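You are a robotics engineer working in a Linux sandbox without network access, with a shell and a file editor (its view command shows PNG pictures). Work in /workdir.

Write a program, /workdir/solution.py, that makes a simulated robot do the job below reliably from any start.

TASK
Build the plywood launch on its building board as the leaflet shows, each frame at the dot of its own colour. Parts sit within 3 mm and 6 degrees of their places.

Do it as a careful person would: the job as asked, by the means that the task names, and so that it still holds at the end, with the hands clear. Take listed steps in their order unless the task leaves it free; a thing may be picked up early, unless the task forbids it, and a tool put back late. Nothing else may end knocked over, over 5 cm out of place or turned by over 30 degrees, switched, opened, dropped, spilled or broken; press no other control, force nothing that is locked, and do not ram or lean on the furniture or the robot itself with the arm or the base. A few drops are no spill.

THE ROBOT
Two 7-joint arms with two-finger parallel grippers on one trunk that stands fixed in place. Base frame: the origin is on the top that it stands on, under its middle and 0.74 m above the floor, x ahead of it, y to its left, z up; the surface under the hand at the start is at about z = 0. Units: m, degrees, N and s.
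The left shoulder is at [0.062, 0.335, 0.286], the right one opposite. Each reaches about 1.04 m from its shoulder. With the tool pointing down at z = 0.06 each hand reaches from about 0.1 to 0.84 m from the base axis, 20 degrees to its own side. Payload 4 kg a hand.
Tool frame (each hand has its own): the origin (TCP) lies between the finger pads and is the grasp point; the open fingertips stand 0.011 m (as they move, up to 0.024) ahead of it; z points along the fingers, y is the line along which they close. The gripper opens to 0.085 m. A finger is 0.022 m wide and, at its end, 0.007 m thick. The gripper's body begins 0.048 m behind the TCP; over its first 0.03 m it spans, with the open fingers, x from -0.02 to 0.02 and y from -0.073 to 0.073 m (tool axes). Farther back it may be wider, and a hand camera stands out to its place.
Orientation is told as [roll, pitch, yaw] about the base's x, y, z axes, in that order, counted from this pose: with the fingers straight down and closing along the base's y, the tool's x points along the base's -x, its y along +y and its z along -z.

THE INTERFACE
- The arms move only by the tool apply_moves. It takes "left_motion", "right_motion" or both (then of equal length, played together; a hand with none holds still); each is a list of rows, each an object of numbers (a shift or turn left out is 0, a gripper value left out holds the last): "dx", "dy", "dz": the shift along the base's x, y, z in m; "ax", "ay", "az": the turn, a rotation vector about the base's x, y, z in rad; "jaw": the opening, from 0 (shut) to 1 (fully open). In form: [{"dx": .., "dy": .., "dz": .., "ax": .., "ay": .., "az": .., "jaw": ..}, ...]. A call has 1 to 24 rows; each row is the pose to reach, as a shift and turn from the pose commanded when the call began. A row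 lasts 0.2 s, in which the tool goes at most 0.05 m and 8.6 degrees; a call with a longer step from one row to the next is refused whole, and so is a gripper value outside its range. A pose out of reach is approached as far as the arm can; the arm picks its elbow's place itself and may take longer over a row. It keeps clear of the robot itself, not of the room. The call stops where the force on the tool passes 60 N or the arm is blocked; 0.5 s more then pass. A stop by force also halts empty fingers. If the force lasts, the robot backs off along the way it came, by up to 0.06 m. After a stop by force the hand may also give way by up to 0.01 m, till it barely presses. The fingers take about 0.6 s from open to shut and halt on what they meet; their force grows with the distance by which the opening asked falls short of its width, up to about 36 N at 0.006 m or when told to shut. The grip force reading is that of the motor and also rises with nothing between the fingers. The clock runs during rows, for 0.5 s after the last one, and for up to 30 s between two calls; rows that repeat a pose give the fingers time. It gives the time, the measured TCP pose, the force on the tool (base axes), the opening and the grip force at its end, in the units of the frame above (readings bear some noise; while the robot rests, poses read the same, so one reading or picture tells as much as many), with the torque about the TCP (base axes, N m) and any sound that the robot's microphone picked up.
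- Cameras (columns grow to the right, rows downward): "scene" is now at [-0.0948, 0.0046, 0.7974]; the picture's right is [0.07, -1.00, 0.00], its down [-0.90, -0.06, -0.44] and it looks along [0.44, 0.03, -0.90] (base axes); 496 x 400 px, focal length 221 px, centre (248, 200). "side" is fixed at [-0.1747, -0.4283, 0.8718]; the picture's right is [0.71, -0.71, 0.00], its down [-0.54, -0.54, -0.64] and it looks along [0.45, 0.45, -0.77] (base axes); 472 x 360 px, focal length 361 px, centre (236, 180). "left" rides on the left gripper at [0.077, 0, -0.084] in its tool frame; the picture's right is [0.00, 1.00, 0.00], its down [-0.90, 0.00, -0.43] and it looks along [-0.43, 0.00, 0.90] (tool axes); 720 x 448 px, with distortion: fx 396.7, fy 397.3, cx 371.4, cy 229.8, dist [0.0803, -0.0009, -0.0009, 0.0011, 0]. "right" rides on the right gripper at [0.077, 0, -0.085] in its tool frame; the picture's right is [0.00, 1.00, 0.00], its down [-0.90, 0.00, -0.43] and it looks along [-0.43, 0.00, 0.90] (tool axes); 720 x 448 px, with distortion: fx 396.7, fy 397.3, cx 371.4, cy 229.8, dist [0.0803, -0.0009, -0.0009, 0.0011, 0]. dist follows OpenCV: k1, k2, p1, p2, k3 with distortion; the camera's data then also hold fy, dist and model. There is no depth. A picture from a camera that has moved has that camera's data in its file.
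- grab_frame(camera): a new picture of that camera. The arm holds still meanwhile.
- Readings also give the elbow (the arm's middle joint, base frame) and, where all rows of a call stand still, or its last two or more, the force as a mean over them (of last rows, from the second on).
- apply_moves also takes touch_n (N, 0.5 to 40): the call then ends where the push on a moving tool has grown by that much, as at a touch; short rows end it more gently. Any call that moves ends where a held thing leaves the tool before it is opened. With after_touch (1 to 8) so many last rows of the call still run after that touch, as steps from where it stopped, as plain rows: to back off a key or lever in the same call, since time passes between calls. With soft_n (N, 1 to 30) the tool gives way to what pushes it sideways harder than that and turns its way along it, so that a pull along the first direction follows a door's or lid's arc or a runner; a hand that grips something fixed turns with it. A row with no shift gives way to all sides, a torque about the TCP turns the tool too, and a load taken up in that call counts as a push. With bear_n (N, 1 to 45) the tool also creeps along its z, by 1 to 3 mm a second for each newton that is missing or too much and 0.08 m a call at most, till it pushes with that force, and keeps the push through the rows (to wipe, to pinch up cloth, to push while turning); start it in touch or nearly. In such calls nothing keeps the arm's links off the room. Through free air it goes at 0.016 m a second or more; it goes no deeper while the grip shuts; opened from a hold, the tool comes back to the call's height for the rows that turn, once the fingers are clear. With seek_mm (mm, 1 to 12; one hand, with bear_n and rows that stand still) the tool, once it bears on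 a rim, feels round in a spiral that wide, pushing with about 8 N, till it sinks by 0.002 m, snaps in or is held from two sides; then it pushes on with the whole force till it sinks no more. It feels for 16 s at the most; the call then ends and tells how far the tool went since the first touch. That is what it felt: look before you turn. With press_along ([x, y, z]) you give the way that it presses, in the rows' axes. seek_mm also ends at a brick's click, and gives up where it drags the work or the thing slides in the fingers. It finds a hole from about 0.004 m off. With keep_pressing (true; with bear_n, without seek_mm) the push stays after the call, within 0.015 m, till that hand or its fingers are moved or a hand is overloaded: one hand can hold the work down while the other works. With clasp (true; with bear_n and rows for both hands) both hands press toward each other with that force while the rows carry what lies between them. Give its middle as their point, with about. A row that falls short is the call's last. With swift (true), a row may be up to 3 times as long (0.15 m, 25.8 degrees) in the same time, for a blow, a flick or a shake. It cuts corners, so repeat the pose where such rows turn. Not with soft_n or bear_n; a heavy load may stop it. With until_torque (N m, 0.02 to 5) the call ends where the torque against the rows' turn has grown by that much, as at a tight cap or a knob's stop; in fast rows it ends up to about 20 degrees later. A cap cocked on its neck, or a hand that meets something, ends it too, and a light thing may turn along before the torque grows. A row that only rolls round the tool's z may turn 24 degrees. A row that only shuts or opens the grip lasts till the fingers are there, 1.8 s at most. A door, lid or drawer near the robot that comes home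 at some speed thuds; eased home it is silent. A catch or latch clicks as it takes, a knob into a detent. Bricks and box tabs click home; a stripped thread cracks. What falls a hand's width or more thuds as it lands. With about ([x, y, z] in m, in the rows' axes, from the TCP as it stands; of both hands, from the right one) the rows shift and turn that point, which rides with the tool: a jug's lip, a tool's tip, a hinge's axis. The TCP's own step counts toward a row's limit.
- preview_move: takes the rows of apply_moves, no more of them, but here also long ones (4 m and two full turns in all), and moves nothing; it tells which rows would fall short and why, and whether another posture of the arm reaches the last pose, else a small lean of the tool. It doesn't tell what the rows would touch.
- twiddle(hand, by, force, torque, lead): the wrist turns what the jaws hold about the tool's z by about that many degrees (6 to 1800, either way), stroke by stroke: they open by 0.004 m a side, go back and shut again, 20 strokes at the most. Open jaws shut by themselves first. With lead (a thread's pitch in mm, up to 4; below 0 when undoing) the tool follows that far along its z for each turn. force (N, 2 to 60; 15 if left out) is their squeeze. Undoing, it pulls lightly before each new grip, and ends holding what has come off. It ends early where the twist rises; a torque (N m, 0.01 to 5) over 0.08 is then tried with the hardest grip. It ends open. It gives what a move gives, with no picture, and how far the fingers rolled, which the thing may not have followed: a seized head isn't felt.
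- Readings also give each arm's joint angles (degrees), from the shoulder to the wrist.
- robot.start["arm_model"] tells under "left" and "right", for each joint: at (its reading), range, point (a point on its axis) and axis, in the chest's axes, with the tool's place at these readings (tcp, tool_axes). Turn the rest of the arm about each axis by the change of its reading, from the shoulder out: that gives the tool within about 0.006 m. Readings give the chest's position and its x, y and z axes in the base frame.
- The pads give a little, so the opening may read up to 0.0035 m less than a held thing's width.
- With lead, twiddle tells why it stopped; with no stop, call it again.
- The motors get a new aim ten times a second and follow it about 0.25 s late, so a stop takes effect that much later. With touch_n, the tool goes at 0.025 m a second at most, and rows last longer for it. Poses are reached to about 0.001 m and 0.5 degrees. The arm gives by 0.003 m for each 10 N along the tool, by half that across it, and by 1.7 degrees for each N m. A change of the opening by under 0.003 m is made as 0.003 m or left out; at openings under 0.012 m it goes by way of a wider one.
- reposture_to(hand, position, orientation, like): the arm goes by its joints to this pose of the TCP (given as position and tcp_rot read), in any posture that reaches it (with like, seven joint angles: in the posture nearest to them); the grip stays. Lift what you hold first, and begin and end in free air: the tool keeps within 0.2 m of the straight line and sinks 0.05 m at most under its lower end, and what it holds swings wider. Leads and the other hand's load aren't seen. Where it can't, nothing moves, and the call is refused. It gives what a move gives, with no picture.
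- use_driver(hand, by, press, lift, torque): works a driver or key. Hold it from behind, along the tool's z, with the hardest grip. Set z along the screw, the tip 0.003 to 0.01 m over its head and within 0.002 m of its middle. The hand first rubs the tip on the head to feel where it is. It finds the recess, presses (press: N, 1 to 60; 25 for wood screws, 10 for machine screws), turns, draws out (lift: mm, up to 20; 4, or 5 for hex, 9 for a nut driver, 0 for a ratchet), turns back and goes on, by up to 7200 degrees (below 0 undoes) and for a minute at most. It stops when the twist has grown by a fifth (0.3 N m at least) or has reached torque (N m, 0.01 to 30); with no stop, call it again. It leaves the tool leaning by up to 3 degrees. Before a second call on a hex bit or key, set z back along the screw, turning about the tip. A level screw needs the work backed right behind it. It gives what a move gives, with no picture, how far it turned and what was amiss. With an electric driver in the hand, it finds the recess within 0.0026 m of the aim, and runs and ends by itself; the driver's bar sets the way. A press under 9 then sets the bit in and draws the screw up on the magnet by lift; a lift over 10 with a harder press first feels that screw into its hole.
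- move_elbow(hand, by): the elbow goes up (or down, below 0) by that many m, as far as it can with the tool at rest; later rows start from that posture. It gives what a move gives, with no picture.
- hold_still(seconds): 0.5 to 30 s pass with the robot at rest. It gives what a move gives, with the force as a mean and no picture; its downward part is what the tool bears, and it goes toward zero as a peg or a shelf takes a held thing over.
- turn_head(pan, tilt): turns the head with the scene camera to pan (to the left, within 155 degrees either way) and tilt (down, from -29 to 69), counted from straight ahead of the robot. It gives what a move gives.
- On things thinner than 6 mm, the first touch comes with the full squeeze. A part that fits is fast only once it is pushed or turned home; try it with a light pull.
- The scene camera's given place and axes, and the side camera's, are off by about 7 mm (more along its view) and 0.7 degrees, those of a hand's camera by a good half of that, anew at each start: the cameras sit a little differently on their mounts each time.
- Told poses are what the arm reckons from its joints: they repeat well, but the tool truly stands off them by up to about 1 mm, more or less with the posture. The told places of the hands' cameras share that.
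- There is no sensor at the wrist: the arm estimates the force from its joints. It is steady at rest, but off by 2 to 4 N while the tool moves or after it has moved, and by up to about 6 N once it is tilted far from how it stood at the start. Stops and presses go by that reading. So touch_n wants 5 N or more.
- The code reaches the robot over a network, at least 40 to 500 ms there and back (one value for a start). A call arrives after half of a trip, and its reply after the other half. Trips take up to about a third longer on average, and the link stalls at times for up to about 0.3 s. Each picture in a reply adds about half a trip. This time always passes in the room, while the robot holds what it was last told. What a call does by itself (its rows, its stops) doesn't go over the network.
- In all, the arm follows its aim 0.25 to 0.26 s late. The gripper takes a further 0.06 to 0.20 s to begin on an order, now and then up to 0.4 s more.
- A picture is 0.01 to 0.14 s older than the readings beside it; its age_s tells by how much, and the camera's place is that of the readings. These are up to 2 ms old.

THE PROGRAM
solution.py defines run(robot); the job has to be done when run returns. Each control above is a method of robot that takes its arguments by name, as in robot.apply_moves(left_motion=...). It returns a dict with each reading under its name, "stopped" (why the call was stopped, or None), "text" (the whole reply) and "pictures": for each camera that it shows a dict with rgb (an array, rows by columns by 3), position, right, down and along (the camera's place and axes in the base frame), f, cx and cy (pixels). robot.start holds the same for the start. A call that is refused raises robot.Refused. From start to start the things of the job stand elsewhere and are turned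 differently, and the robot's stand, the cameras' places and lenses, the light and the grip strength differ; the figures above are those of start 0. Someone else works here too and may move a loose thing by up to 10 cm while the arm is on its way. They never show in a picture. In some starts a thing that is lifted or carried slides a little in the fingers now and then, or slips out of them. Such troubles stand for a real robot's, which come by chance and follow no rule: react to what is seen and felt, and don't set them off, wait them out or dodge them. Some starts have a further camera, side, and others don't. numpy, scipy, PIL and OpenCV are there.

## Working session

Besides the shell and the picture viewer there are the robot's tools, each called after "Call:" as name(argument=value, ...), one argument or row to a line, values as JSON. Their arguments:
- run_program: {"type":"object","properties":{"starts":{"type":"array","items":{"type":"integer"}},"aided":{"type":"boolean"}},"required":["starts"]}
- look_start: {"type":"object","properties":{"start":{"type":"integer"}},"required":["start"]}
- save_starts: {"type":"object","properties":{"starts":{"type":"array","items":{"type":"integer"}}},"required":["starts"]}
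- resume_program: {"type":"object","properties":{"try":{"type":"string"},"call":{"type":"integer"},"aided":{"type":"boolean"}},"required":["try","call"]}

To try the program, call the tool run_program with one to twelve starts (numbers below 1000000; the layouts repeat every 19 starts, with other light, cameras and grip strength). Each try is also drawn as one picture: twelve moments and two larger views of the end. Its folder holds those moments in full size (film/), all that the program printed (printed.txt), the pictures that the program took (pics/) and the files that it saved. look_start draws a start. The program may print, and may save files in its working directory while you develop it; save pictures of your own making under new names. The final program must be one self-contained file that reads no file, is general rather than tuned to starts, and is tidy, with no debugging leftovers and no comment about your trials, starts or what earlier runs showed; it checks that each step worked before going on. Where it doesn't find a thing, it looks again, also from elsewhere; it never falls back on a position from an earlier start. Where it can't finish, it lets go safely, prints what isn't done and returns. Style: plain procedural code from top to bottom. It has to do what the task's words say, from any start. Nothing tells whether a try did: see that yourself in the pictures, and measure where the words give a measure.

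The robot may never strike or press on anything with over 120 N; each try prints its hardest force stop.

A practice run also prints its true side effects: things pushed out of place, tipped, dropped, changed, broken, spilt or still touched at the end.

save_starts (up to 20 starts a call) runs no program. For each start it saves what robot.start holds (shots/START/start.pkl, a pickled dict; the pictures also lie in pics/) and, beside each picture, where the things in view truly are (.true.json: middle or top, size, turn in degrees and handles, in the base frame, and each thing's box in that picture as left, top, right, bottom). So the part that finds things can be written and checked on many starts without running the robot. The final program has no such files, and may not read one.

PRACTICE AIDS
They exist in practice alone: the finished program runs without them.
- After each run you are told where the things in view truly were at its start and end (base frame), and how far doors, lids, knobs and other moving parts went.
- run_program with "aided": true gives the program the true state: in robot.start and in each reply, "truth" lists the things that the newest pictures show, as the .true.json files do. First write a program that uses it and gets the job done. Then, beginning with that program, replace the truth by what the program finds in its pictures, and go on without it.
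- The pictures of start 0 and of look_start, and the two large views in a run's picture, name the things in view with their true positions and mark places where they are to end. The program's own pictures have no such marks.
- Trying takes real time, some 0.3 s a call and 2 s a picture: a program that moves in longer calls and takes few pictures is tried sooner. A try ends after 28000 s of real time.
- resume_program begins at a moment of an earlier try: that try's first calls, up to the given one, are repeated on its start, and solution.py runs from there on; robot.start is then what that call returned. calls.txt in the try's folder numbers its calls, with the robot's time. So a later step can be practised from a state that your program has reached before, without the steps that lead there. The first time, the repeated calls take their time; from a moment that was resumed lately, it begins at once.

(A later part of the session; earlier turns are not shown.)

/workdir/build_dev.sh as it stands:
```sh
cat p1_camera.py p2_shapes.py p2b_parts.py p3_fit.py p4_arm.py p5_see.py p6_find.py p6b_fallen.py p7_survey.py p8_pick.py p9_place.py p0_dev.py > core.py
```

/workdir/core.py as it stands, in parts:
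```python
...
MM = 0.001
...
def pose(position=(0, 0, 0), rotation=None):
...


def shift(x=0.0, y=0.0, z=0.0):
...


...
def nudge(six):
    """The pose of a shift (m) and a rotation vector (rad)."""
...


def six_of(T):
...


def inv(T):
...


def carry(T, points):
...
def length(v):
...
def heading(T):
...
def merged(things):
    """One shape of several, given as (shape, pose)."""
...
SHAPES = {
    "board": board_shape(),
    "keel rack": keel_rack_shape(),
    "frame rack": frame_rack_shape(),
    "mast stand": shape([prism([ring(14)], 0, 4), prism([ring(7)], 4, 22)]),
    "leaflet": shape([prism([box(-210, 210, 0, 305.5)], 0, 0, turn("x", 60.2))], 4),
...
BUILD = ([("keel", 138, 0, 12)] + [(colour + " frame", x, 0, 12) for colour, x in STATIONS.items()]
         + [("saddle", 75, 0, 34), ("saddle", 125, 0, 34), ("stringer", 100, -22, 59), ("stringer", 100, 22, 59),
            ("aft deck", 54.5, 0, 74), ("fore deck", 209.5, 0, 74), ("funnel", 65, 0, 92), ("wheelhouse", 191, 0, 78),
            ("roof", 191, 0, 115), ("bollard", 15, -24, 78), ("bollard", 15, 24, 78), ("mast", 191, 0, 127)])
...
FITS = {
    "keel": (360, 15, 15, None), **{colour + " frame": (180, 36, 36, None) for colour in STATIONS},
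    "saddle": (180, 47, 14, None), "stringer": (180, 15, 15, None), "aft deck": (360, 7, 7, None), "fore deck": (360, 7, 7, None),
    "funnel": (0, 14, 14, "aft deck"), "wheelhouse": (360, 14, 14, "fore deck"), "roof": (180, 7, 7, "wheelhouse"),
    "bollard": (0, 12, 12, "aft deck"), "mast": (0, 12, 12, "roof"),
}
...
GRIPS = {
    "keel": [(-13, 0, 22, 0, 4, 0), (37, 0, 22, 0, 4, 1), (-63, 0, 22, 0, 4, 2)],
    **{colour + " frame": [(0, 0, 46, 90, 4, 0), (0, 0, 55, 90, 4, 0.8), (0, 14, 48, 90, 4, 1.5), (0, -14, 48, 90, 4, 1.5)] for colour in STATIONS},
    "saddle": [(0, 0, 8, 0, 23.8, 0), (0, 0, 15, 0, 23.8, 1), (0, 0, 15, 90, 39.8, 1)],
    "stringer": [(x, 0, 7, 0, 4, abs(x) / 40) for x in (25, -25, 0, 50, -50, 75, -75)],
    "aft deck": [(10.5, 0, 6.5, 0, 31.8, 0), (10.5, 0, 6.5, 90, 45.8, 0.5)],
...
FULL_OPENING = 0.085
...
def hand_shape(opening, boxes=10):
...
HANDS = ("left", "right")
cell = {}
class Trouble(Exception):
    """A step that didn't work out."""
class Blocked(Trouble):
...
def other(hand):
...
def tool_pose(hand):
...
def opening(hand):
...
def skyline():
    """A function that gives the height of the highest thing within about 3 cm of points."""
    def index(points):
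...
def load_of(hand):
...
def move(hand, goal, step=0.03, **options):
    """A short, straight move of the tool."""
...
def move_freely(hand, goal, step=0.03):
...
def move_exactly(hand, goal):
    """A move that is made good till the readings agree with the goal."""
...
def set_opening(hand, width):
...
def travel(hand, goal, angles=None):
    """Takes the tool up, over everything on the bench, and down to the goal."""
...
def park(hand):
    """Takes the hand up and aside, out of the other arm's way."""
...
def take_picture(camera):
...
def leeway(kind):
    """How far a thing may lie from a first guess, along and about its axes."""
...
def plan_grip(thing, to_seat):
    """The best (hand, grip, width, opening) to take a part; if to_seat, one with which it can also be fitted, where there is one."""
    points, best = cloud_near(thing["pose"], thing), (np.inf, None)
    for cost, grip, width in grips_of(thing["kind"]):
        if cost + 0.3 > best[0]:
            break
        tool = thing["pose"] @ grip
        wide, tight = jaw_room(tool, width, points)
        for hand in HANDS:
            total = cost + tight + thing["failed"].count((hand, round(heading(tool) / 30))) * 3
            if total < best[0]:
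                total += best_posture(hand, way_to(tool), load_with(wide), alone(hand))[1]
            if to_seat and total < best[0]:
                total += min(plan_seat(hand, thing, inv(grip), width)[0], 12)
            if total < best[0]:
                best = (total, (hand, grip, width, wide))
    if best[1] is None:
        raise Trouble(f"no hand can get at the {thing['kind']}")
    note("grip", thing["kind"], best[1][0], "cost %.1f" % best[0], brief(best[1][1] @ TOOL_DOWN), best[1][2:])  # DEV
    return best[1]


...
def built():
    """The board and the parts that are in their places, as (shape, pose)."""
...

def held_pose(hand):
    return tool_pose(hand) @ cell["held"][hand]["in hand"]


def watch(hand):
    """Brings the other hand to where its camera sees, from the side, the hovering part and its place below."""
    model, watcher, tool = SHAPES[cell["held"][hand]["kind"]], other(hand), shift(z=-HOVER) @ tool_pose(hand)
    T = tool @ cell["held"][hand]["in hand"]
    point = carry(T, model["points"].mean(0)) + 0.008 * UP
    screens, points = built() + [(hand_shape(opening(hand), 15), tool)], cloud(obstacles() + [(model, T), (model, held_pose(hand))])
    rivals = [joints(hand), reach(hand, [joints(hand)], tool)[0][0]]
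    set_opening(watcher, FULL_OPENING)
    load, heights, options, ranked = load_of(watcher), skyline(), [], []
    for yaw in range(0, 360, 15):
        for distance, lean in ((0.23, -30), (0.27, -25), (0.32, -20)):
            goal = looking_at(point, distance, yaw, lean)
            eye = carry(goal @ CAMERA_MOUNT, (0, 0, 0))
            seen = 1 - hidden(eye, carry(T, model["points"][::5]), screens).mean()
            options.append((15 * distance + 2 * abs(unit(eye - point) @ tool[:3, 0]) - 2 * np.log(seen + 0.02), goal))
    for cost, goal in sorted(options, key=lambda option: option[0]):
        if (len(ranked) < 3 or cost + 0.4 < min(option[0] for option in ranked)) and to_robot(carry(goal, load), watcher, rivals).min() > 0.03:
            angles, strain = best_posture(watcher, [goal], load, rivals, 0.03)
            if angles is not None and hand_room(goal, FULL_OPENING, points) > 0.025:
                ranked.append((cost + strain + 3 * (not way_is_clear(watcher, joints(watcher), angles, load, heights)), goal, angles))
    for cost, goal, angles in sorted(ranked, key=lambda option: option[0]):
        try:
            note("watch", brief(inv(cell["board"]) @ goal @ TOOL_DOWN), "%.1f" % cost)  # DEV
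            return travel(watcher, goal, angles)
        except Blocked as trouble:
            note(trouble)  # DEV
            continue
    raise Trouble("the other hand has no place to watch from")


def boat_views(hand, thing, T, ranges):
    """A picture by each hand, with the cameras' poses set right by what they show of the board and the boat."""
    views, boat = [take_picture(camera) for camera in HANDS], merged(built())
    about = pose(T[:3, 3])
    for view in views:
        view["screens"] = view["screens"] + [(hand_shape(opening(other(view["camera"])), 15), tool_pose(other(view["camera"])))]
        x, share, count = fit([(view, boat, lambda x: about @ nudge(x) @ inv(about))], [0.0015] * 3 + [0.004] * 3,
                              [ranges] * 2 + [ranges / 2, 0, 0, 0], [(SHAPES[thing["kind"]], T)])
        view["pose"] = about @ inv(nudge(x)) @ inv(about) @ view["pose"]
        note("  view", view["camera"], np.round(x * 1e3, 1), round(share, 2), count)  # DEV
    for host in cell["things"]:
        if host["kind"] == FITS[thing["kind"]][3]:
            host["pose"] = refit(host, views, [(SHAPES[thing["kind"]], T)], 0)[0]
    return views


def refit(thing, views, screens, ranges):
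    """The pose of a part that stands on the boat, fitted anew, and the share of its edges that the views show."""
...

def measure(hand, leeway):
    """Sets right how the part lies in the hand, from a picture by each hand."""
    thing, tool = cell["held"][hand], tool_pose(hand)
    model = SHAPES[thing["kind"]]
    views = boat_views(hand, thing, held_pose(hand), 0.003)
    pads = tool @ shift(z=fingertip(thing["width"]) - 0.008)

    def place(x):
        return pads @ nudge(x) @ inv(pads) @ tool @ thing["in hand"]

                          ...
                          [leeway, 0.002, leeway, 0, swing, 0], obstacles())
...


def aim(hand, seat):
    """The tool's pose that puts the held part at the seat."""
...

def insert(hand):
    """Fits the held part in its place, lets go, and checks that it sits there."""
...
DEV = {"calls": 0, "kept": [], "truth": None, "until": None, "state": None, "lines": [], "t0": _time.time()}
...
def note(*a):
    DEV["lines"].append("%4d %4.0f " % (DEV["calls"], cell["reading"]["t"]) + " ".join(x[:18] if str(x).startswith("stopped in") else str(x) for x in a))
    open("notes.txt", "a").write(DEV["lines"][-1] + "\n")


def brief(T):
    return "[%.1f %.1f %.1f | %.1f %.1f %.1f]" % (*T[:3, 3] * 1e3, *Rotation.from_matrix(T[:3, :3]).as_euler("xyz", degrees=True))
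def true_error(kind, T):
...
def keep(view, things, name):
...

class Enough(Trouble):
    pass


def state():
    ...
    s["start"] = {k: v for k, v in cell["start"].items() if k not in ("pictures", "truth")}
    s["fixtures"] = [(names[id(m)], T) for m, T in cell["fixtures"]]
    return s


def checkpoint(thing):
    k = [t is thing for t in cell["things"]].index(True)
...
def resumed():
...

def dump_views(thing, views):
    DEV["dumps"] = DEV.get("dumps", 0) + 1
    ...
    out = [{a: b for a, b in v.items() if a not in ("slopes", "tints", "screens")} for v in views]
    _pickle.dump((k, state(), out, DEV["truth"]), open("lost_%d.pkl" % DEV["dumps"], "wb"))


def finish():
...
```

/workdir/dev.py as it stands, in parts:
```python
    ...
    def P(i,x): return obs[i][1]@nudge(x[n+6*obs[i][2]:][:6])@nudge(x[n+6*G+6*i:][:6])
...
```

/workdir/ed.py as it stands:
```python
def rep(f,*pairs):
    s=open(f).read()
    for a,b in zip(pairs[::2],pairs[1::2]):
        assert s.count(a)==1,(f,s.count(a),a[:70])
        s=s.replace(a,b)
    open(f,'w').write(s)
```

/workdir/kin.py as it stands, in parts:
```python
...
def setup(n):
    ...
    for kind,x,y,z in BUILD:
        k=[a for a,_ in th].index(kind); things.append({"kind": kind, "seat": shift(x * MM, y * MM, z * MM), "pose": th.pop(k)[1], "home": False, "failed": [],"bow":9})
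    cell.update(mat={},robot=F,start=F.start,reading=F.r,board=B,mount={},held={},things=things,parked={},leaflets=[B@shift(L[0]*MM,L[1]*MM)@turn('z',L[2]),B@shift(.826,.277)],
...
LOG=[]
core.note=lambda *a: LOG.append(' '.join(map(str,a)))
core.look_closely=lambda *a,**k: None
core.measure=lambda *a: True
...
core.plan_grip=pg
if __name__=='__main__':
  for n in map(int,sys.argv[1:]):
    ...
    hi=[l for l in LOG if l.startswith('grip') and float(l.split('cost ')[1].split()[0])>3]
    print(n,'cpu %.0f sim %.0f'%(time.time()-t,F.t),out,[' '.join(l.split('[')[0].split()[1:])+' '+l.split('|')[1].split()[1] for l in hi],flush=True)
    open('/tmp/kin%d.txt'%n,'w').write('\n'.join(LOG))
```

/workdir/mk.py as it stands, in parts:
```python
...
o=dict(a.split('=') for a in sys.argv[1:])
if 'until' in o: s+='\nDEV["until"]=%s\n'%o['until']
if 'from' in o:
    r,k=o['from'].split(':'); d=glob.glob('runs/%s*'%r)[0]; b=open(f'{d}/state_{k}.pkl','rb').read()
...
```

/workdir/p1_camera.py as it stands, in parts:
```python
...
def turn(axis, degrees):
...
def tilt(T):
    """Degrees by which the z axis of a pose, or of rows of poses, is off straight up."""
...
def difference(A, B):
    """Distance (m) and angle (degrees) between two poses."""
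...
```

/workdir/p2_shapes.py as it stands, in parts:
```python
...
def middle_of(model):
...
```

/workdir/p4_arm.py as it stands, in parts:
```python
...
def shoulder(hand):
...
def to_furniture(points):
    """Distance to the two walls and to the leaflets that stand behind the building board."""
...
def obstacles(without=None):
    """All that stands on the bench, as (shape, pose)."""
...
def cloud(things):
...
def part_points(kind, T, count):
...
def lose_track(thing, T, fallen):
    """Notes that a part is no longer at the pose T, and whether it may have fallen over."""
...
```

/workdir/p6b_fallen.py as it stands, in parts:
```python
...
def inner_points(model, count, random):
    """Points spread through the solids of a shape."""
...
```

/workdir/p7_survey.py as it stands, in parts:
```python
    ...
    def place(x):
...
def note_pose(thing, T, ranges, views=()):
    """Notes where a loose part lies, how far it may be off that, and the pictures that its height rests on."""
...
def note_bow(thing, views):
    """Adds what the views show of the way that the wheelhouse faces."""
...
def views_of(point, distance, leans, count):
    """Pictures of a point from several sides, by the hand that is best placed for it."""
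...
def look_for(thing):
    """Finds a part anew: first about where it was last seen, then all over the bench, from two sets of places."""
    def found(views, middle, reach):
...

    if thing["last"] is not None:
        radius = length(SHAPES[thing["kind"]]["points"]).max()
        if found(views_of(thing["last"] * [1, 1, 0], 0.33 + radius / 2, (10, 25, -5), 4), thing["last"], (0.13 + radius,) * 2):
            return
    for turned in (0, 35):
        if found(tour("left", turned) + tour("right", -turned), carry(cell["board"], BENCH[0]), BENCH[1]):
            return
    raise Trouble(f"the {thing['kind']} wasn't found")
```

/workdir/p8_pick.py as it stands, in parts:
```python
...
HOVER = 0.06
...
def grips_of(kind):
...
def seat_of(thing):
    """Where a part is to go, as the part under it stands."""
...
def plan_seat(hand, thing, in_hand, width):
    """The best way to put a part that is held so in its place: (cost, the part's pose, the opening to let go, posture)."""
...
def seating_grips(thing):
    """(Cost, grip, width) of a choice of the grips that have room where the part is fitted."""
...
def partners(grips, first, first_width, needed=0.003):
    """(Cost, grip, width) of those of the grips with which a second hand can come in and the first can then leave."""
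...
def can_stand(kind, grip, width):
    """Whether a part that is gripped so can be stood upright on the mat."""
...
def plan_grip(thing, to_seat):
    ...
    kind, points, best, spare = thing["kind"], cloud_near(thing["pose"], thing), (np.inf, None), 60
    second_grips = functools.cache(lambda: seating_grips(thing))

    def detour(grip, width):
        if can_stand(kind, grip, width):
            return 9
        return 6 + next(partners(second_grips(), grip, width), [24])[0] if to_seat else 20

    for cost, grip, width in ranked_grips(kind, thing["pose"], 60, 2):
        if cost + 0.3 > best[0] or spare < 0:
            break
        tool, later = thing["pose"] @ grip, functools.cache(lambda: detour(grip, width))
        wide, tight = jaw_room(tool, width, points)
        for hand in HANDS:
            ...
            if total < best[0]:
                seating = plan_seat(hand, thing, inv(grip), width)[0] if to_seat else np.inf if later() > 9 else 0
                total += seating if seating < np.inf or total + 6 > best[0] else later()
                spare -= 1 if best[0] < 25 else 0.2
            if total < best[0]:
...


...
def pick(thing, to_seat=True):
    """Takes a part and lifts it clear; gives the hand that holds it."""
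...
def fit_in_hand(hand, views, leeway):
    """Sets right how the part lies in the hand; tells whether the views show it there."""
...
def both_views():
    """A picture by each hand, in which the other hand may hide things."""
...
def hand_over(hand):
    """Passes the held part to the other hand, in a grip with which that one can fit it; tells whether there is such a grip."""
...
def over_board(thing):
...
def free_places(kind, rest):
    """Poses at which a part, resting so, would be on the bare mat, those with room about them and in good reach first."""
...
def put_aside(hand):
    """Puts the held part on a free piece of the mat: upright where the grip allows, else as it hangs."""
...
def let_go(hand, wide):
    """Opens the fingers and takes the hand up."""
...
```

```bash
cd /workdir && grep -h " done " runs/016*/notes.txt | awk '{$1="";$2="";print}' | python3 -c "
import sys,re,collections,numpy as np
D=collections.defaultdict(list)
for l in sys.stdin:
    m=re.match(r'\s*done (.*?) \[(.*?)\|(.*?)\] ([\d.]+)',l); k=m[1]
    D['frame' if 'frame' in k else k].append([*map(float,m[2].split()),*map(float,m[3].split()),float(m[4])])
for k,v in D.items():
    v=np.array(v); print(k,len(v),'max xy',abs(v[:,:2]).max(0),'z',v[:,2].min(),v[:,2].max(),'tilt',abs(v[:,3:5]).max(),'share',v[:,6].min(),np.median(v[:,6]))
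"; grep -h " gap " runs/016*/notes.txt | awk '{print $4}' | sort -n | tail -20 | tr '\n' ' '; grep -B3 -A1 LOST runs/01[3-6]*/notes.txt | cut -c1-170 | head -60
```

```text
keel 6 max xy [0.4 0.4] z 0.0 0.2 tilt 0.7 share 0.78 0.81
frame 33 max xy [1.1 0.6] z -1.1 0.3 tilt 0.7 share 0.77 0.85
saddle 9 max xy [0.8 0.4] z -0.9 -0.2 tilt 0.8 share 0.85 0.94
stringer 7 max xy [1.5 0.5] z -0.9 -0.1 tilt 1.1 share 0.8 0.89
aft deck 3 max xy [1.  0.2] z -0.6 0.2 tilt 0.2 share 0.77 0.81
fore deck 3 max xy [0.3 0.5] z -0.2 0.2 tilt 0.2 share 0.89 0.9
funnel 3 max xy [1.7 0.6] z 0.7 1.3 tilt 0.6 share 0.87 0.89
wheelhouse 3 max xy [0.6 0.6] z -0.8 -0.3 tilt 0.2 share 0.88 0.88
roof 3 max xy [0.7 0.7] z 0.2 0.3 tilt 0.9 share 0.8 0.81
bollard 4 max xy [9.3 0.9] z -1.6 0.9 tilt 2.2 share 0.35 0.8200000000000001
mast 2 max xy [0.9 0.2] z -0.4 -0.3 tilt 0.6 share 0.87 0.875
1.1 1.3 1.3 1.4 1.6 1.9 2.3 2.5 3.5 4.6 14.4 14.5 14.5 14.5 14.6 14.7 14.7 14.8 15.1 16.0 runs/014_start2/notes.txt- 486  921 close fore deck 0.77 [-0.3 0.2 -0.0 | 0.2 -0.2 -0.2] true-est [0.2 0.2 -0.0 | -0.0]
runs/014_start2/notes.txt- 488  924 down None [-0.1 -0.4 -0.2 | -0.3 0.1 0.2] [1.4, 2.2, -1.0]
runs/014_start2/notes.txt- 489  926 shut 0.0432 26.3 [1.8, 2.2, -0.7]
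runs/014_start2/notes.txt: 490  928 LOST stopped in row 4 ( 0.0244 [665.7 -218.0 53.0 | -179.4 0.1 -79.1]
runs/014_start2/notes.txt- 490  928 TROUBLE the fore deck slipped out of the fingers
--
runs/015_start2/notes.txt- 471  873 close fore deck 0.74 [-0.2 0.3 -0.3 | -0.0 0.0 -0.0] true-est [0.1 0.9 0.3 | 0.0]
runs/015_start2/notes.txt- 473  876 down None [-0.0 -0.3 0.1 | -0.1 0.1 0.0] [1.7, 1.0, -1.6]
runs/015_start2/notes.txt- 474  878 shut 0.0372 27.0 [2.1, 1.1, -1.4]
runs/015_start2/notes.txt: 475  880 LOST stopped in row 3 ( 0.0092 [635.1 -287.9 53.5 | 180.0 0.5 7.1]
runs/015_start2/notes.txt- 475  880 TROUBLE the fore deck slipped out of the fingers
--
runs/015_start2/notes.txt- 563 1071 close wheelhouse 0.86 [-0.2 0.1 0.0 | 0.0 0.0 0.0] true-est [-0.1 0.5 -0.1 | 0.6]
runs/015_start2/notes.txt- 565 1075 down None [0.2 -0.5 -0.3 | -0.1 -0.2 0.2] [-0.5, 3.0, -2.3]
runs/015_start2/notes.txt- 566 1076 shut 0.044 26.6 [-0.8, 3.1, -2.3]
runs/015_start2/notes.txt: 568 1080 LOST stopped in row 2 ( 0.0012 [170.1 -41.0 103.4 | 179.9 -0.1 15.7]
runs/015_start2/notes.txt- 568 1080 TROUBLE the wheelhouse slipped out of the fingers
--
runs/016_start41/notes.txt- 344  599 close saddle 0.87 [-0.0 0.5 -0.2 | -0.0 -0.1 -0.9] true-est [-1.4 -0.0 0.1 | 0.7]
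runs/016_start41/notes.txt- 346  602 down None [-0.5 0.4 0.4 | 0.3 -0.0 -0.2] [-1.7, -0.5, 0.3]
runs/016_start41/notes.txt- 347  603 shut 0.024 26.9 [-1.2, -0.5, 0.4]
runs/016_start41/notes.txt: 351  608 LOST stopped (right hand): the held thing left the tool; the commanded pose is now the measured one 0.0 [207.8 185.6 127.6 | 180.0 -0
runs/016_start41/notes.txt- 352  610 then None 0.0
--
runs/016_start45/notes.txt- 404  737 close stringer 1.0 [0.0 0.4 0.4 | -0.0 -0.6 -0.0] true-est [-0.4 2.7 -5.9 | 0.4]
runs/016_start45/notes.txt- 406  739 down None [0.3 0.7 -0.1 | -0.1 0.0 0.1] [1.1, 0.0, -0.4]
runs/016_start45/notes.txt- 407  741 shut 0.004 30.4 [1.2, -0.4, -0.1]
runs/016_start45/notes.txt: 411  751 LOST stopped (left hand): the held thing left the tool; the commanded pose is now the measured one 0.0 [287.2 85.5 152.2 | 179.6 0.0 
runs/016_start45/notes.txt- 412  753 then None 0.0
--
runs/016_start47/notes.txt- 195  382 close green frame 0.86 [-0.5 -0.0 -0.1 | -0.1 0.0 0.1] true-est [-1.3 0.5 -0.2 | 0.1]
runs/016_start47/notes.txt- 197  385 down None [-0.4 0.1 -0.1 | -0.1 -0.1 -0.2] [-1.3, 2.6, -0.2]
runs/016_start47/notes.txt- 198  386 shut 0.004 28.2 [0.0, 2.0, -1.5]
runs/016_start47/notes.txt: 202  391 LOST stopped (right hand): the held thing left the tool; the commanded pose is now the measured one 0.0 [199.0 189.0 187.5 | -179.9 -
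runs/016_start47/notes.txt- 203  393 then None 0.0
```

```bash
cd /workdir && cat > e2.py <<'EOF'
from ed import rep
rep('p8_pick.py','''    second_grips = functools.cache(lambda: seating_grips(thing))

    def detour(grip, width):
        if can_stand(kind, grip, width):
            return 9
        return 6 + next(partners(second_grips(), grip, width), [24])[0] if to_seat else 20

''','''    second_grips = functools.cache(lambda: seating_grips(thing))

    def onward(hand, grip, width, limit):
        if not to_seat:
            return 0 if can_stand(kind, grip, width) else 20
        straight = plan_seat(hand, thing, inv(grip), width)[0]
        if straight < np.inf or limit < 6:
            return straight
        return 9 if can_stand(kind, grip, width) else 6 + next(partners(second_grips(), grip, width), [24])[0]

''','''        tool, later = thing["pose"] @ grip, functools.cache(lambda: detour(grip, width))
''','''        tool = thing["pose"] @ grip
''','''                seating = plan_seat(hand, thing, inv(grip), width)[0] if to_seat else np.inf if later() > 9 else 0
                total += seating if seating < np.inf or total + 6 > best[0] else later()
''','''                total += onward(hand, grip, width, best[0] - total)
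''')
s=open('p9_place.py').read()
a=s.index('def held_pose'); b=s.index('def watch'); s=s[:a]+s[b:]
a=s.index('def measure'); b=s.index('def aim')
s=s[:a]+'''def measure(hand, leeway):
    """Sets right how the part lies in the hand, from new pictures; tells whether they show it there."""
    return fit_in_hand(hand, boat_views(cell["held"][hand], held_pose(hand)), leeway)


'''+s[b:]
s=s[:s.index('def insert')]+'''def sits_home(thing):
    """Whether a part's pose is that of its place."""
    off, period = inv(seat_of(thing)) @ thing["pose"], FITS[thing["kind"]][0]
    twist = abs((heading(off) + period / 2) % period - period / 2) if period else 0
    return length(off[:3, 3]) < 0.0026 and max(tilt(off), twist) < 5


def insert(hand):
    """Fits the held part in its place, lets go, and checks that it sits there."""
    thing = cell["held"][hand]
    kind, (_, clear, entry, _) = thing["kind"], FITS[thing["kind"]]
    _, seat, wide, angles = plan_seat(hand, thing, thing["in hand"], thing["width"])
    if seat is None:
        raise Trouble(f"the {kind} needs another grip")
    turned = inv(seat_of(thing)) @ seat
    travel(hand, shift(z=HOVER) @ seat @ inv(thing["in hand"]), angles)
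    watch(hand)
    for attempt in range(4):
        if not measure(hand, 0.005) and not measure(hand, 0.015):
            raise Trouble(f"the {kind} wasn't seen in the hand")
        move_freely(hand, shift(z=(clear + 10) * MM) @ aim(hand, seat_of(thing) @ turned), 0.02)
        for _ in range(3):
            move_exactly(hand, shift(z=(entry + 3) * MM) @ aim(hand, seat_of(thing) @ turned))
            measure(hand, 0.002)
            miss = six_of(inv(aim(hand, seat_of(thing) @ turned) @ thing["in hand"]) @ held_pose(hand))
            note(" miss", np.round(miss * 1e3, 1))  # DEV
            if length(miss[:2]) < 0.001 and length(miss[3:]) < 0.015:
                break
        move_exactly(hand, shift(z=(entry + 2) * MM) @ aim(hand, seat_of(thing) @ turned))
        goal = aim(hand, seat_of(thing) @ turned)
        move(hand, shift(z=-0.003) @ goal, 0.002, touch_n=10)
        note(" in", cell["reading"]["stopped"], brief(inv(goal @ thing["in hand"]) @ held_pose(hand)), cell["reading"][hand + "_wrist_force"])  # DEV
        measure(hand, 0.002)
        gap = (inv(seat_of(thing)) @ held_pose(hand))[2, 3]
        note(" gap %.1f" % (gap * 1e3))  # DEV
        if gap < np.clip(0.3 * entry, 2, 4) * MM:
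            break
        move_freely(hand, shift(z=HOVER - gap) @ tool_pose(hand), 0.01)
    else:
        raise Trouble(f"the {kind} didn't go home")
    note_pose(thing, held_pose(hand), leeway(kind))
    let_go(hand, wide)
    views = boat_views(thing, thing["pose"])
    thing["pose"], share = refit(thing, views, [], 0.002)
    note(" done", kind, brief(inv(cell["board"] @ thing["seat"]) @ thing["pose"]), round(share, 2), true_error(kind, thing["pose"]))  # DEV
    for view in views:  # DEV
        keep(view, built() + [(SHAPES[kind], thing["pose"])], "done " + kind)  # DEV
    thing["home"] = share > 0.5 and sits_home(thing)
    if not thing["home"]:
        lose_track(thing, thing["pose"], True)
        raise Trouble(f"the {kind} doesn't seem to sit in its place")
    park(other(hand))


# ---------------------------------------------------------------- the job

def build(thing):
    """One try at one part."""
    for hand in list(cell["held"]):
        put_aside(hand)
    for loose in cell["things"]:
        if loose["pose"] is None and (loose is thing or loose["last"] is not None):
            look_for(loose)
        if loose is not thing and not loose["home"] and loose["pose"] is not None and over_board(loose):
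            put_aside(pick(loose, to_seat=False))
    thing["home"] = sits_home(thing)
    if thing["home"]:
        return
    if thing["kind"] == "wheelhouse" and thing["bow"] < 3:
        note_bow(thing, views_of(carry(thing["pose"], middle_of(SHAPES["wheelhouse"])), 0.25, (-15, 0, 15), 2))
    hand = pick(thing)
    maybe_drop(hand)  # DEV
    if plan_seat(hand, thing, thing["in hand"], thing["width"])[1] is None and hand_over(hand):
        hand = other(hand)
    insert(hand)


def attempt(times, step, *arguments):
    """Runs a step till it works out, so many times at most; tells whether it did."""
    for _ in range(times):
        try:
            step(*arguments)
            return True
        except Trouble as trouble:
            print(trouble)
            note("TROUBLE", trouble)  # DEV
    return False


def clear_hands():
    for hand in list(cell["held"]):
        put_aside(hand)
    for hand in HANDS:
        park(hand)


def run(robot):
    cell.update(robot=robot, start=robot.start, reading=robot.start, mount={}, mat={}, held={}, parked={}, fixtures=[], leaflets=[],
                things=[{"kind": kind, "seat": shift(x * MM, y * MM, z * MM), "pose": None, "last": None, "home": False,
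                         "fallen": False, "failed": []} for kind, x, y, z in BUILD])
    try:  # DEV
        if resumed() or attempt(2, survey):
            for thing in cell["things"]:
                checkpoint(thing)  # DEV
                if not thing["home"] and not attempt(DEV.get("tries", 8), build, thing) and not skip(thing):
                    break
            attempt(2, clear_hands)
        missing = [thing["kind"] for thing in cell["things"] if not thing["home"]]
        print("Not fitted: " + ", ".join(missing) if missing else "The launch is built.")
    except Enough:  # DEV
        pass  # DEV
    finally:  # DEV
        finish()  # DEV
'''
open('p9_place.py','w').write(s)
rep('p9_place.py','''def boat_views(hand, thing, T, ranges):''','def boat_views(thing, T):',
'''    views, boat = [take_picture(camera) for camera in HANDS], merged(built())
    about = pose(T[:3, 3])
    for view in views:
        view["screens"] = view["screens"] + [(hand_shape(opening(other(view["camera"])), 15), tool_pose(other(view["camera"])))]
''','''    views, boat, about = both_views(), merged(built()), pose(T[:3, 3])
    for view in views:
''','[ranges] * 2 + [ranges / 2, 0, 0, 0]','[0.003, 0.003, 0.0015, 0, 0, 0]')
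rep('p7_survey.py','''    if thing["last"] is not None:
        radius = length(SHAPES[thing["kind"]]["points"]).max()
        if found(views_of(thing["last"] * [1, 1, 0], 0.33 + radius / 2, (10, 25, -5), 4), thing["last"], (0.13 + radius,) * 2):
            return
''','''    last, radius = thing["last"], length(SHAPES[thing["kind"]]["points"]).max()
    if last is not None and found(views_of(last * [1, 1, 0], 0.33 + radius / 2, (10, 25, -5), 4), last, (0.13 + radius,) * 2):
        return
''','''    raise Trouble(f"the {thing['kind']} wasn't found")''','''    thing["last"] = None
    raise Trouble(f"the {thing['kind']} wasn't found")''')
rep('p0_dev.py','class Enough(Trouble):','class Enough(Exception):',
'''def dump_views(thing, views):''','''def dump_views(thing, views, middle, reach, T=None):''',
'''    _pickle.dump((k, state(), out, DEV["truth"]), open("lost_%d.pkl" % DEV["dumps"], "wb"))
''','''    out = [{a: b for a, b in v.items() if a not in ("rgb", "blocked")} | {"blocked": np.packbits(v["blocked"])} for v in out]
    _pickle.dump((k, state(), out, DEV["truth"], middle, reach, T), open("lost_%d.pkl" % DEV["dumps"], "wb"))
    note("dump", DEV["dumps"])


def skip(thing):
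    if not DEV.get("drop") or thing["kind"] in ("keel", "aft deck", "fore deck", "wheelhouse", "roof"):
        return False
    note("SKIP", thing["kind"])
    if thing["pose"] is not None and over_board(thing):
        return False
    thing["last"] = None
    return True


def maybe_drop(hand):
    thing = cell["held"][hand]
    random = DEV.setdefault("random", np.random.default_rng(int(abs(cell["start"]["pictures"]["scene"]["position"][0]) * 1e6) + DEV.get("seed", 0)))
    if thing.get("dropped") or random.uniform() > DEV.get("drop", 0) * (0.5 if thing["kind"].endswith("frame") else 1):
        return
    thing["dropped"] = True
    seat = plan_seat(hand, thing, thing["in hand"], thing["width"])[1]
    if seat is None:
        return
    a, b, f = tool_pose(hand), shift(z=HOVER) @ seat @ inv(thing["in hand"]), np.clip(random.uniform(-0.2, 1.1), 0, 1)
    goal = pose(a[:3, 3] + f * (b - a)[:3, 3], (a if f < 0.5 else b)[:3, :3]) @ nudge(np.r_[0, 0, 0, random.normal(0, [0.12, 0.12, 0.4])])
    if f > 0:
        riders = carry(goal, load_of(hand))
        goal = shift(z=max((skyline()(riders) - riders[:, 2]).max() + 0.022, 0)) @ goal
        try:
            travel(hand, goal)
        except Blocked:
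            pass
    note("DROP", thing["kind"], "%.2f" % f, brief(inv(cell["board"]) @ held_pose(hand)))
    set_opening(hand, min(thing["width"] + 0.012, FULL_OPENING))
''',
'''    s["fixtures"] = [(names[id(m)], T) for m, T in cell["fixtures"]]
''','''    s["fixtures"] = [(names[id(m)], T) for m, T in cell["fixtures"]]
    s["things"] = [{**t, "views": []} for t in cell["things"]]
    s["held"] = {h: s["things"][[u is t for u in cell["things"]].index(True)] for h, t in cell["held"].items()}
    s["now"] = {k: v for k, v in cell["reading"].items() if k not in ("pictures", "truth")}
''',
'''    open("notes.txt", "a").write(DEV["lines"][-1] + "\\n")''','''    open("notes.txt", "a").write(DEV["lines"][-1] + "\\n")
    if a and a[0] in ("TROUBLE", "grip", "meet"):
        _pickle.dump((DEV["calls"], state()), open("st_%d.pkl" % DEV["calls"], "wb"))''')
rep('mk.py','''if 'from' in o:''','''for k in ('drop','seed','tries'):
    if k in o: s+='\\nDEV[%r]=%s\\n'%(k,o[k])
if 'from' in o:''')
EOF
python3 e2.py && sh build_dev.sh && cat t11.py && python3 - <<'EOF'
import time
from core import *
for k in GRIPS:
    t=time.time(); c,g,w=grips_of(k); print(k,len(c),'%.1f s'%(time.time()-t),dict(zip(*np.unique(np.round(w*1e3,1),return_counts=True))), np.percentile(c[c>2],[0,10,50]).round(1))
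EOF
```

```text
from dev import *
import sys,time
ims=[]
for f in sorted(sum([glob.glob(a) for a in sys.argv[1:]],[])):
    thing,views,tr=lost(f); kind=thing['kind']; t=time.time(); DEV['tried']=[]; DEV['truth']=tr
    others=obstacles(thing); T,sure=find_fallen(kind,views,others,thing['last'],(.22,.22))
    print(f[5:],kind,'%.1fs'%(time.time()-t),'%.2f'%sure,None if T is None else brief(inv(cell['board'])@T))
    for w,m,c,s,n,fl,P in sorted(DEV['tried'],key=lambda a:-a[0])[:int(os.environ.get('N',0))]: print('    %.0f merit %.2f cov %.0f share %.2f n %d %s'%(w/1e3,m,c,s,n,fl),brief(inv(cell['board'])@P))
    if T is not None:
        row=[pshow(V,kind,T,others=others) for V in views[:3]]
        V=dict(views[0]); V['rgb']=np.dstack([((evidence(views[0],kind,others)+1)*127).astype(np.uint8)]*3); row.append(pshow(V,kind,T)); ims+=row
grid(ims,4)
keel 3718 0.2 s {np.float64(4.0): np.int64(1878), np.float64(36.0): np.int64(1840)} [3.7 5.2 7.9]
red frame 9208 0.3 s {np.float64(4.0): np.int64(2096), np.float64(62.0): np.int64(2288), np.float64(69.0): np.int64(2416), np.float64(70.0): np.int64(2408)} [3.5 4.2 6. ]
orange frame 4338 0.2 s {np.float64(4.0): np.int64(2078), np.float64(62.0): np.int64(2260)} [3.6 4.3 6.1]
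yellow frame 6664 0.2 s {np.float64(4.0): np.int64(2048), np.float64(62.0): np.int64(2200), np.float64(69.0): np.int64(2416)} [3.5 4.3 6.1]
green frame 6702 0.2 s {np.float64(4.0): np.int64(2102), np.float64(62.0): np.int64(2192), np.float64(69.0): np.int64(2408)} [3.5 4.3 6. ]
blue frame 6754 0.2 s {np.float64(4.0): np.int64(2118), np.float64(62.0): np.int64(2228), np.float64(77.0): np.int64(2408)} [3.6 4.2 6.1]
purple frame 9346 0.3 s {np.float64(4.0): np.int64(2110), np.float64(46.0): np.int64(2408), np.float64(62.0): np.int64(2412), np.float64(69.0): np.int64(2416)} [3.5 4.2 5.9]
saddle 6520 0.2 s {np.float64(22.0): np.int64(2136), np.float64(23.6): np.int64(2104), np.float64(23.8): np.int64(28), np.float64(39.8): np.int64(2252)} [3.6 4.  5.7]
stringer 3874 0.2 s {np.float64(4.0): np.int64(1986), np.float64(10.0): np.int64(1888)} [3.5 4.9 7.4]
aft deck 9938 0.4 s {np.float64(4.0): np.int64(1954), np.float64(17.5): np.int64(2292), np.float64(31.8): np.int64(2126), np.float64(45.8): np.int64(2198), np.float64(76.8): np.int64(1368)} [3.5 4.3 6.6]
fore deck 10456 0.4 s {np.float64(4.0): np.int64(1918), np.float64(16.5): np.int64(2160), np.float64(37.2): np.int64(2150), np.float64(43.2): np.int64(2198), np.float64(68.0): np.int64(2030)} [3.5 4.3 6.4]
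wheelhouse 6214 0.2 s {np.float64(44.0): np.int64(4072), np.float64(50.0): np.int64(2142)} [3.8 4.1 6. ]
roof 15714 0.5 s {np.float64(10.0): np.int64(2096), np.float64(15.6): np.int64(4982), np.float64(37.0): np.int64(2152), np.float64(43.0): np.int64(2176), np.float64(51.0): np.int64(2142), np.float64(57.0): np.int64(2166)} [3.6 4.1 6. ]
funnel 15396 0.2 s {np.float64(24.0): np.int64(13044), np.float64(41.7): np.int64(2352)} [3.6 4.1 6.2]
bollard 33336 0.4 s {np.float64(11.7): np.int64(14784), np.float64(13.8): np.int64(15840), np.float64(14.0): np.int64(168), np.float64(16.0): np.int64(2544)} [3.6 4.5 6.4]
mast 27588 0.3 s {np.float64(5.8): np.int64(12144), np.float64(8.6): np.int64(15444)} [3.6 4.9 6.5]
```

```bash
cd /workdir && python3 - <<'EOF'
from ed import rep
rep('kin.py','core.look_closely=lambda *a,**k: None','''core.look_closely=lambda hand,thing,*a,**k: thing['pose']
core.fit_in_hand=lambda *a: True
core.both_views=lambda *a: []
_take=core.take
def tk(hand,kind,grip,width,*a):
    cell['robot'].width=width; return _take(hand,kind,grip,width,*a)
core.take=tk
_lt=core.lose_track
def lt(thing,T,f):
    thing['was']=T; _lt(thing,T,f)
core.lose_track=lt
core.look_for=lambda thing: note_pose(thing,thing['was'],leeway(thing['kind']))''',
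'"home": False, "failed": [],"bow":9}','"home": False, "failed": [],"bow":9,"last":None,"fallen":False,"views":[],"leeway":leeway(kind)}')
EOF
cat > kin2.py <<'EOF'
"""kin2.py seed count [kinds]: dry runs of fallen parts"""
from kin import *
import kin
def rests(kind):
    m=SHAPES[kind]; P=m['points']; c=inner_points(m,2000,np.random.default_rng(0)).mean(0); H=ConvexHull(P); out=[]
    for eq in np.unique(np.round(H.equations,5),axis=0):
        n=eq[:3]; on=P[abs(P@n+eq[3])<2e-5]; R=Rotation.align_vectors([[0,0,-1]],[n])[0].as_matrix()
        try: h=ConvexHull((on@R.T)[:,:2])
        except Exception: continue
        d=-(h.equations[:,:2]@(R@c)[:2]+h.equations[:,2]).max(); ht=-(c@n+eq[3])
        if d/ht>(0.05 if FITS[kind][0]==0 else 0.15) and d>0:
            T=pose((0,0,0),R); T=shift(*-carry(T,c)[:2],-carry(T,P)[:,2].min())@T
            if FITS[kind][0]==0: T=T@turn('z',np.degrees(np.arctan2(T[2,1],T[2,0])))
            if all(difference(pose(rotation=np.eye(3)),pose(rotation=np.eye(3)))[0]==0 and length(T[2,:3]-o[2,:3])>.2 for o in out): out.append(T)
    return out
if __name__=='__main__':
  seed,count=int(sys.argv[1]),int(sys.argv[2]); rng=np.random.default_rng(seed); ks=[int(a) for a in sys.argv[3:]] or [0,1,2,3,6,7,9,11,12,13,14,15,16,17,18]
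  for k in ks:
    kind=BUILD[k][0]; R=[r for r in rests(kind) if tilt(r)>5]
    for r in R:
      for it in range(count):
        n=rng.integers(19); F=setup(n); park('right'); park('left')
        for t in cell['things'][:k]: t['pose']=cell['board']@t['seat']; t['home']=True
        thing=cell['things'][k]; start=thing['pose'][:3,3]; thing['pose']=None; pts=cloud(obstacles())
        for _ in range(500):
            f=rng.uniform(); p=start+f*((cell['board']@thing['seat'])[:3,3]-start)+rng.normal(0,.05,3); T=shift(p[0],p[1])@turn('z',rng.uniform(0,360))@r
            own=part_points(kind,T,100)
            if cdist(own,pts[::3]).min()>.006 and cdist(own[:,:2],pts[::3,:2]).min()>.005 and to_furniture(own).min()>.01: break
        thing['pose']=T; thing['fallen']=True; t0=time.time(); LOG.clear(); out=[]; F.t=0
        for a in range(4):
            try:
                if not thing['home']: build(thing)
            except Trouble as e: out.append(str(e))
        steps=[(l.split('[')[0].replace(kind,'').strip()+' w'+l.split('(')[2][:6] if l.startswith('grip') else l.split('[')[0].strip()) for l in LOG if l.startswith(('grip','meet','aside'))]
        print('OK ' if thing['home'] else 'BAD',n,kind,np.round(T[2,:3],1),np.round(carry(inv(cell['board']),T[:3,3])[:2]*1e3),'cpu %.0f'%(time.time()-t0),steps,[o for o in out if 'another grip' not in o],flush=True)
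EOF
export OMP_NUM_THREADS=1; (timeout 550 python3 kin2.py 0 1 0 1 2 3 6 7 9 > /tmp/a.txt 2>&1 &) ; timeout 550 python3 kin2.py 0 1 11 12 13 14 15 16 18 > /tmp/b.txt 2>&1; cat /tmp/a.txt /tmp/b.txt | cut -c1-220
```

```text
BAD 16 keel [0. 1. 0.] [189.  40.] cpu 3 ['grip stringer left cost 1.5 w0.004)', 'aside stringer'] ['no hand can get at the keel', 'no hand can get at the keel', 'no hand can get at the keel', 'no hand can get at the kee
BAD 12 keel [ 0. -1.  0.] [125.  69.] cpu 1 [] ['no hand can get at the keel', 'no hand can get at the keel', 'no hand can get at the keel', 'no hand can get at the keel']
/workdir/kin.py:44: UserWarning: Gimbal lock detected. Setting third angle to zero since it is not possible to uniquely determine all angles.
  r=_pg(*a,**k); cell['robot'].width=r[2]; return r
OK  8 red frame [1. 0. 0.] [-138.  -63.] cpu 9 ['grip stringer right cost 1.7 w0.004)', 'aside stringer', 'grip  right cost 14.9 w0.07),', 'meet 0.2'] []
OK  10 red frame [-1.  0.  0.] [-106.  -71.] cpu 8 ['grip  right cost 16.4 w0.07),', 'meet 0.1'] []
OK  1 orange frame [1. 0. 0.] [-100. -131.] cpu 10 ['grip stringer left cost 2.1 w0.004)', 'aside stringer', 'grip stringer right cost 2.0 w0.004)', 'aside stringer', 'grip  right cost 20.8 w0.062)', 'meet 4.6'] []
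OK  14 orange frame [-1.  0.  0.] [-59. 140.] cpu 9 ['grip stringer right cost 2.1 w0.004)', 'aside stringer', 'grip  left cost 16.7 w0.062)', 'meet 1.7'] []
BAD 14 yellow frame [1. 0. 0.] [  56. -152.] cpu 12 ['grip stringer right cost 2.1 w0.004)', 'aside stringer'] ['no hand can get at the yellow frame', 'no hand can get at the yellow frame', 'no hand can get at the yellow
OK  10 yellow frame [-1.  0.  0.] [-66.  90.] cpu 7 ['grip  left cost 20.1 w0.069)', 'meet 4.5'] []
OK  12 purple frame [1. 0. 0.] [136. -85.] cpu 10 ['grip  left cost 19.7 w0.046)', 'meet 5.8'] []
OK  8 purple frame [-1.  0.  0.] [-100. -160.] cpu 10 ['grip stringer right cost 2.1 w0.004)', 'aside stringer', 'grip  right cost 17.3 w0.046)', 'meet 5.2'] []
OK  14 saddle [1. 0. 0.] [-91. -96.] cpu 16 ['grip stringer right cost 2.1 w0.004)', 'aside stringer', 'grip  right cost 13.0 w0.0236', 'meet 1.4'] []
BAD 13 saddle [0. 1. 0.] [-207.  210.] cpu 8 ['grip stringer right cost 3.3 w0.004)'] ['there is no free place for the stringer', 'there is no free place for the stringer', 'there is no free place for the stringer', 'the
/workdir/core.py:1753: UserWarning: Optimal rotation is not uniquely or poorly defined for the given sets of vectors.
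  facing = Rotation.align_vectors([(0, -1, 0), -UP], unit(np.array([left - right, left + right])), weights=[10, 1])[0]
OK  2 saddle [-0.  0. -1.] [  -5. -154.] cpu 15 ['grip stringer left cost 2.0 w0.004)', 'aside stringer', 'grip  right cost 10.0 w0.0397', 'meet 0.2'] []
OK  2 saddle [ 0. -1.  0.] [  75. -195.] cpu 16 ['grip stringer left cost 2.0 w0.004)', 'aside stringer', 'grip  right cost 11.4 w0.0397', 'meet 0.2'] []
OK  16 aft deck [ 0.1  0.5 -0.8] [382. 146.] cpu 12 ['grip  right cost 15.5 w0.004)', 'meet 0.1'] []
OK  12 aft deck [ 0.1 -0.5 -0.8] [396. 140.] cpu 9 ['grip  right cost 15.3 w0.004)', 'meet 0.1'] []
BAD 2 fore deck [-0.  0. -1.] [359. 398.] cpu 8 [] ['no hand can get at the fore deck', 'no hand can get at the fore deck', 'no hand can get at the fore deck', 'no hand can get at the fore deck']
OK  16 funnel [ 1. -0.  0.] [-229. -137.] cpu 15 ['grip  left cost 13.3 w0.024)', 'meet 0.4'] []
/workdir/core.py:1753: UserWarning: Optimal rotation is not uniquely or poorly defined for the given sets of vectors.
  facing = Rotation.align_vectors([(0, -1, 0), -UP], unit(np.array([left - right, left + right])), weights=[10, 1])[0]
OK  14 funnel [ 0.  0. -1.] [-111. -158.] cpu 9 ['grip  right cost 10.4 w0.024)', 'meet 0.1'] []
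OK  5 wheelhouse [1. 0. 0.] [373. -18.] cpu 5 ['grip  right cost 10.6 w0.044)', 'meet 0.3'] []
OK  14 wheelhouse [0. 1. 0.] [452.  -9.] cpu 9 ['grip  right cost 11.5 w0.05),', 'meet 0.2'] []
OK  3 wheelhouse [-0.  0. -1.] [ 159. -207.] cpu 8 ['grip  left cost 10.2 w0.044)', 'meet 0.1'] []
OK  15 wheelhouse [ 0. -1.  0.] [  81. -166.] cpu 5 ['grip  right cost 10.6 w0.044)', 'meet 0.5'] []
/workdir/kin.py:44: UserWarning: Gimbal lock detected. Setting third angle to zero since it is not possible to uniquely determine all angles.
  r=_pg(*a,**k); cell['robot'].width=r[2]; return r
OK  3 wheelhouse [-1.  0.  0.] [ 109. -188.] cpu 5 ['grip  right cost 10.4 w0.044)', 'meet 0.6'] []
OK  2 roof [ 0.   0.6 -0.8] [ 308. -151.] cpu 10 ['grip  left cost 10.8 w0.057)', 'meet 0.4'] []
OK  14 roof [-0.  0. -1.] [ 162. -159.] cpu 15 ['grip  left cost 12.2 w0.057)', 'meet 0.3'] []
OK  9 roof [ 0.  -0.6 -0.8] [282. -98.] cpu 9 ['grip  left cost 11.4 w0.057)', 'meet 0.4'] []
OK  3 bollard [ 0.  0. -1.] [332. -13.] cpu 16 ['grip  left cost 16.6 w0.0117', 'meet 5.6'] []
OK  17 mast [1. 0. 0.] [-36.  77.] cpu 8 ['grip  left cost 14.4 w0.0058', 'meet 0.2'] []
OK  1 mast [ 0.  0. -1.] [ 139. -153.] cpu 8 ['grip  right cost 10.6 w0.0058', 'meet 0.0'] []
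```

```bash
cd /workdir && export OMP_NUM_THREADS=1; (timeout 560 python3 -W ignore kin.py 0 1 2 3 4 5 6 7 8 9 > /tmp/a.txt 2>&1 &) ; timeout 560 python3 -W ignore kin.py 13 10 11 12 14 15 16 17 18 > /tmp/b.txt 2>&1; sleep 20; cat /tmp/a.txt /tmp/b.txt | cut -c1-260
```

```text
0 cpu 52 sim 916 [] ['purple frame left cost 3.8 -15.0', 'funnel right cost 3.6 -30.0']
1 cpu 46 sim 1076 [] ['purple frame left cost 3.7 -15.0']
2 cpu 46 sim 938 [] ['purple frame left cost 3.7 -15.0', 'stringer right cost 3.3 0.0']
3 cpu 40 sim 958 [] ['purple frame left cost 3.4 0.0', 'stringer left cost 3.4 -15.0']
4 cpu 38 sim 866 [] ['purple frame left cost 3.8 -15.0']
5 cpu 32 sim 795 [] ['purple frame left cost 3.4 0.0', 'stringer right cost 4.7 0.0']
6 cpu 41 sim 973 [] ['purple frame left cost 3.8 -15.0']
7 cpu 45 sim 962 [] ['purple frame left cost 3.8 -15.0']
8 cpu 52 sim 963 ['saddle: the saddle needs another grip'] ['purple frame left cost 3.8 0.0', 'saddle left cost 11.0 -15.0', 'bollard left cost 4.7 -15.0']

13 cpu 52 sim 974 [] ['purple frame left cost 4.7 -30.0', 'saddle right cost 4.6 -15.0']
10 cpu 53 sim 954 ['saddle: the saddle needs another grip'] ['purple frame left cost 3.7 -15.0', 'saddle left cost 10.3 0.0']
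11 cpu 61 sim 1053 ['saddle: the saddle needs another grip'] ['purple frame left cost 3.7 -15.0', 'saddle right cost 12.5 -30.0']
12 cpu 45 sim 888 [] ['purple frame left cost 4.5 15.0', 'saddle left cost 7.9 0.0', 'saddle left cost 5.4 -30.0', 'stringer right cost 3.4 0.0', 'wheelhouse left cost 3.1 -15.0', 'roof right cost 3.9 -30.0']
14 cpu 5 sim 32 ['keel: there is no free place for the stringer', 'keel: there is no free place for the stringer', 'keel: there is no free place for the stringer', 'FAILED'] []
15 cpu 40 sim 982 [] ['purple frame left cost 3.8 -15.0', 'stringer right cost 3.2 -15.0']
16 cpu 45 sim 1033 [] ['purple frame left cost 3.7 -15.0']
17 cpu 36 sim 987 [] ['purple frame left cost 4.7 -30.0']
18 cpu 50 sim 968 ['saddle: the saddle needs another grip'] ['purple frame left cost 3.4 0.0', 'saddle right cost 3.4 -15.0', 'saddle right cost 11.6 0.0', 'bollard right cost 3.1 0.0']
```

```bash
cd /workdir && cat > top.py <<'EOF'
from dev import *
def top(extra=(),f='view/a.png',s=0.9,marks=()):
    im=np.full((int(900*s),int(1100*s),3),40,np.uint8); B=inv(cell['board'])
    def px(P): q=carry(B,P); return np.c_[(q[:,0]*1e3+470)*s,(520-q[:,1]*1e3)*s]
    for m,T in obstacles():
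        for p in px(carry(T,m['points'])).astype(int): cv2.circle(im,tuple(p),0,(200,200,200))
    for L in cell['leaflets']:
        for p in px(carry(L,SHAPES['leaflet']['points'])).astype(int): cv2.circle(im,tuple(p),0,(200,100,0))
    for h in HANDS: cv2.circle(im,tuple(px(shoulder(h)[None])[0].astype(int)),int(48*s),(0,200,200))
    for p in px(np.array([[x,y,0] for x in(-.07,.07) for y in (-.045,.045)])).astype(int): cv2.circle(im,tuple(p),2,(0,200,200))
    for P,c in extra:
        for p in px(P).astype(int): cv2.circle(im,tuple(p),1,c)
    cv2.imwrite(f,im); return im
EOF
python3 -W ignore - <<'EOF'
from kin import *
from top import top
F=setup(14); park('right'); park('left')
try: build(cell['things'][0])
except Trouble as e: print(e)
print(LOG); pl=free_places('stringer',np.eye(4)); print(len(pl),[(round(c,1),brief(inv(cell['board'])@T)) for c,T in pl[:10]])
top([(part_points('stringer',T,30),(0,0,255)) for c,T in pl])
EOF
```

```text
there is no free place for the stringer
['grip stringer right cost 1.7 [0.0 0.0 31.0 | 0.0 0.0 180.0] (np.float64(0.004), np.float64(0.02))', 'down None [0.0 0.0 0.0 | 0.0 0.0 -0.0] [0.0, 0.0, 0.0]', 'shut 0.004 0.0 [0.0, 0.0, 0.0]']
76 [(np.float64(0.4), '[-270.0 300.0 0.0 | 0.0 0.0 90.0]'), (np.float64(0.4), '[-270.0 300.0 0.0 | 0.0 0.0 -90.0]'), (np.float64(0.4), '[-270.0 240.0 0.0 | 0.0 0.0 90.0]'), (np.float64(0.4), '[-270.0 240.0 0.0 | 0.0 0.0 -90.0]'), (np.float64(0.4), '[-270.0 210.0 0.0 | 0.0 0.0 90.0]'), (np.float64(0.4), '[-270.0 210.0 0.0 | 0.0 0.0 -90.0]'), (np.float64(0.5), '[-270.0 270.0 0.0 | 0.0 0.0 90.0]'), (np.float64(0.5), '[-270.0 270.0 0.0 | 0.0 0.0 -90.0]'), (np.float64(0.5), '[-300.0 300.0 0.0 | 0.0 0.0 90.0]'), (np.float64(0.5), '[-300.0 300.0 0.0 | 0.0 0.0 -90.0]')]
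```

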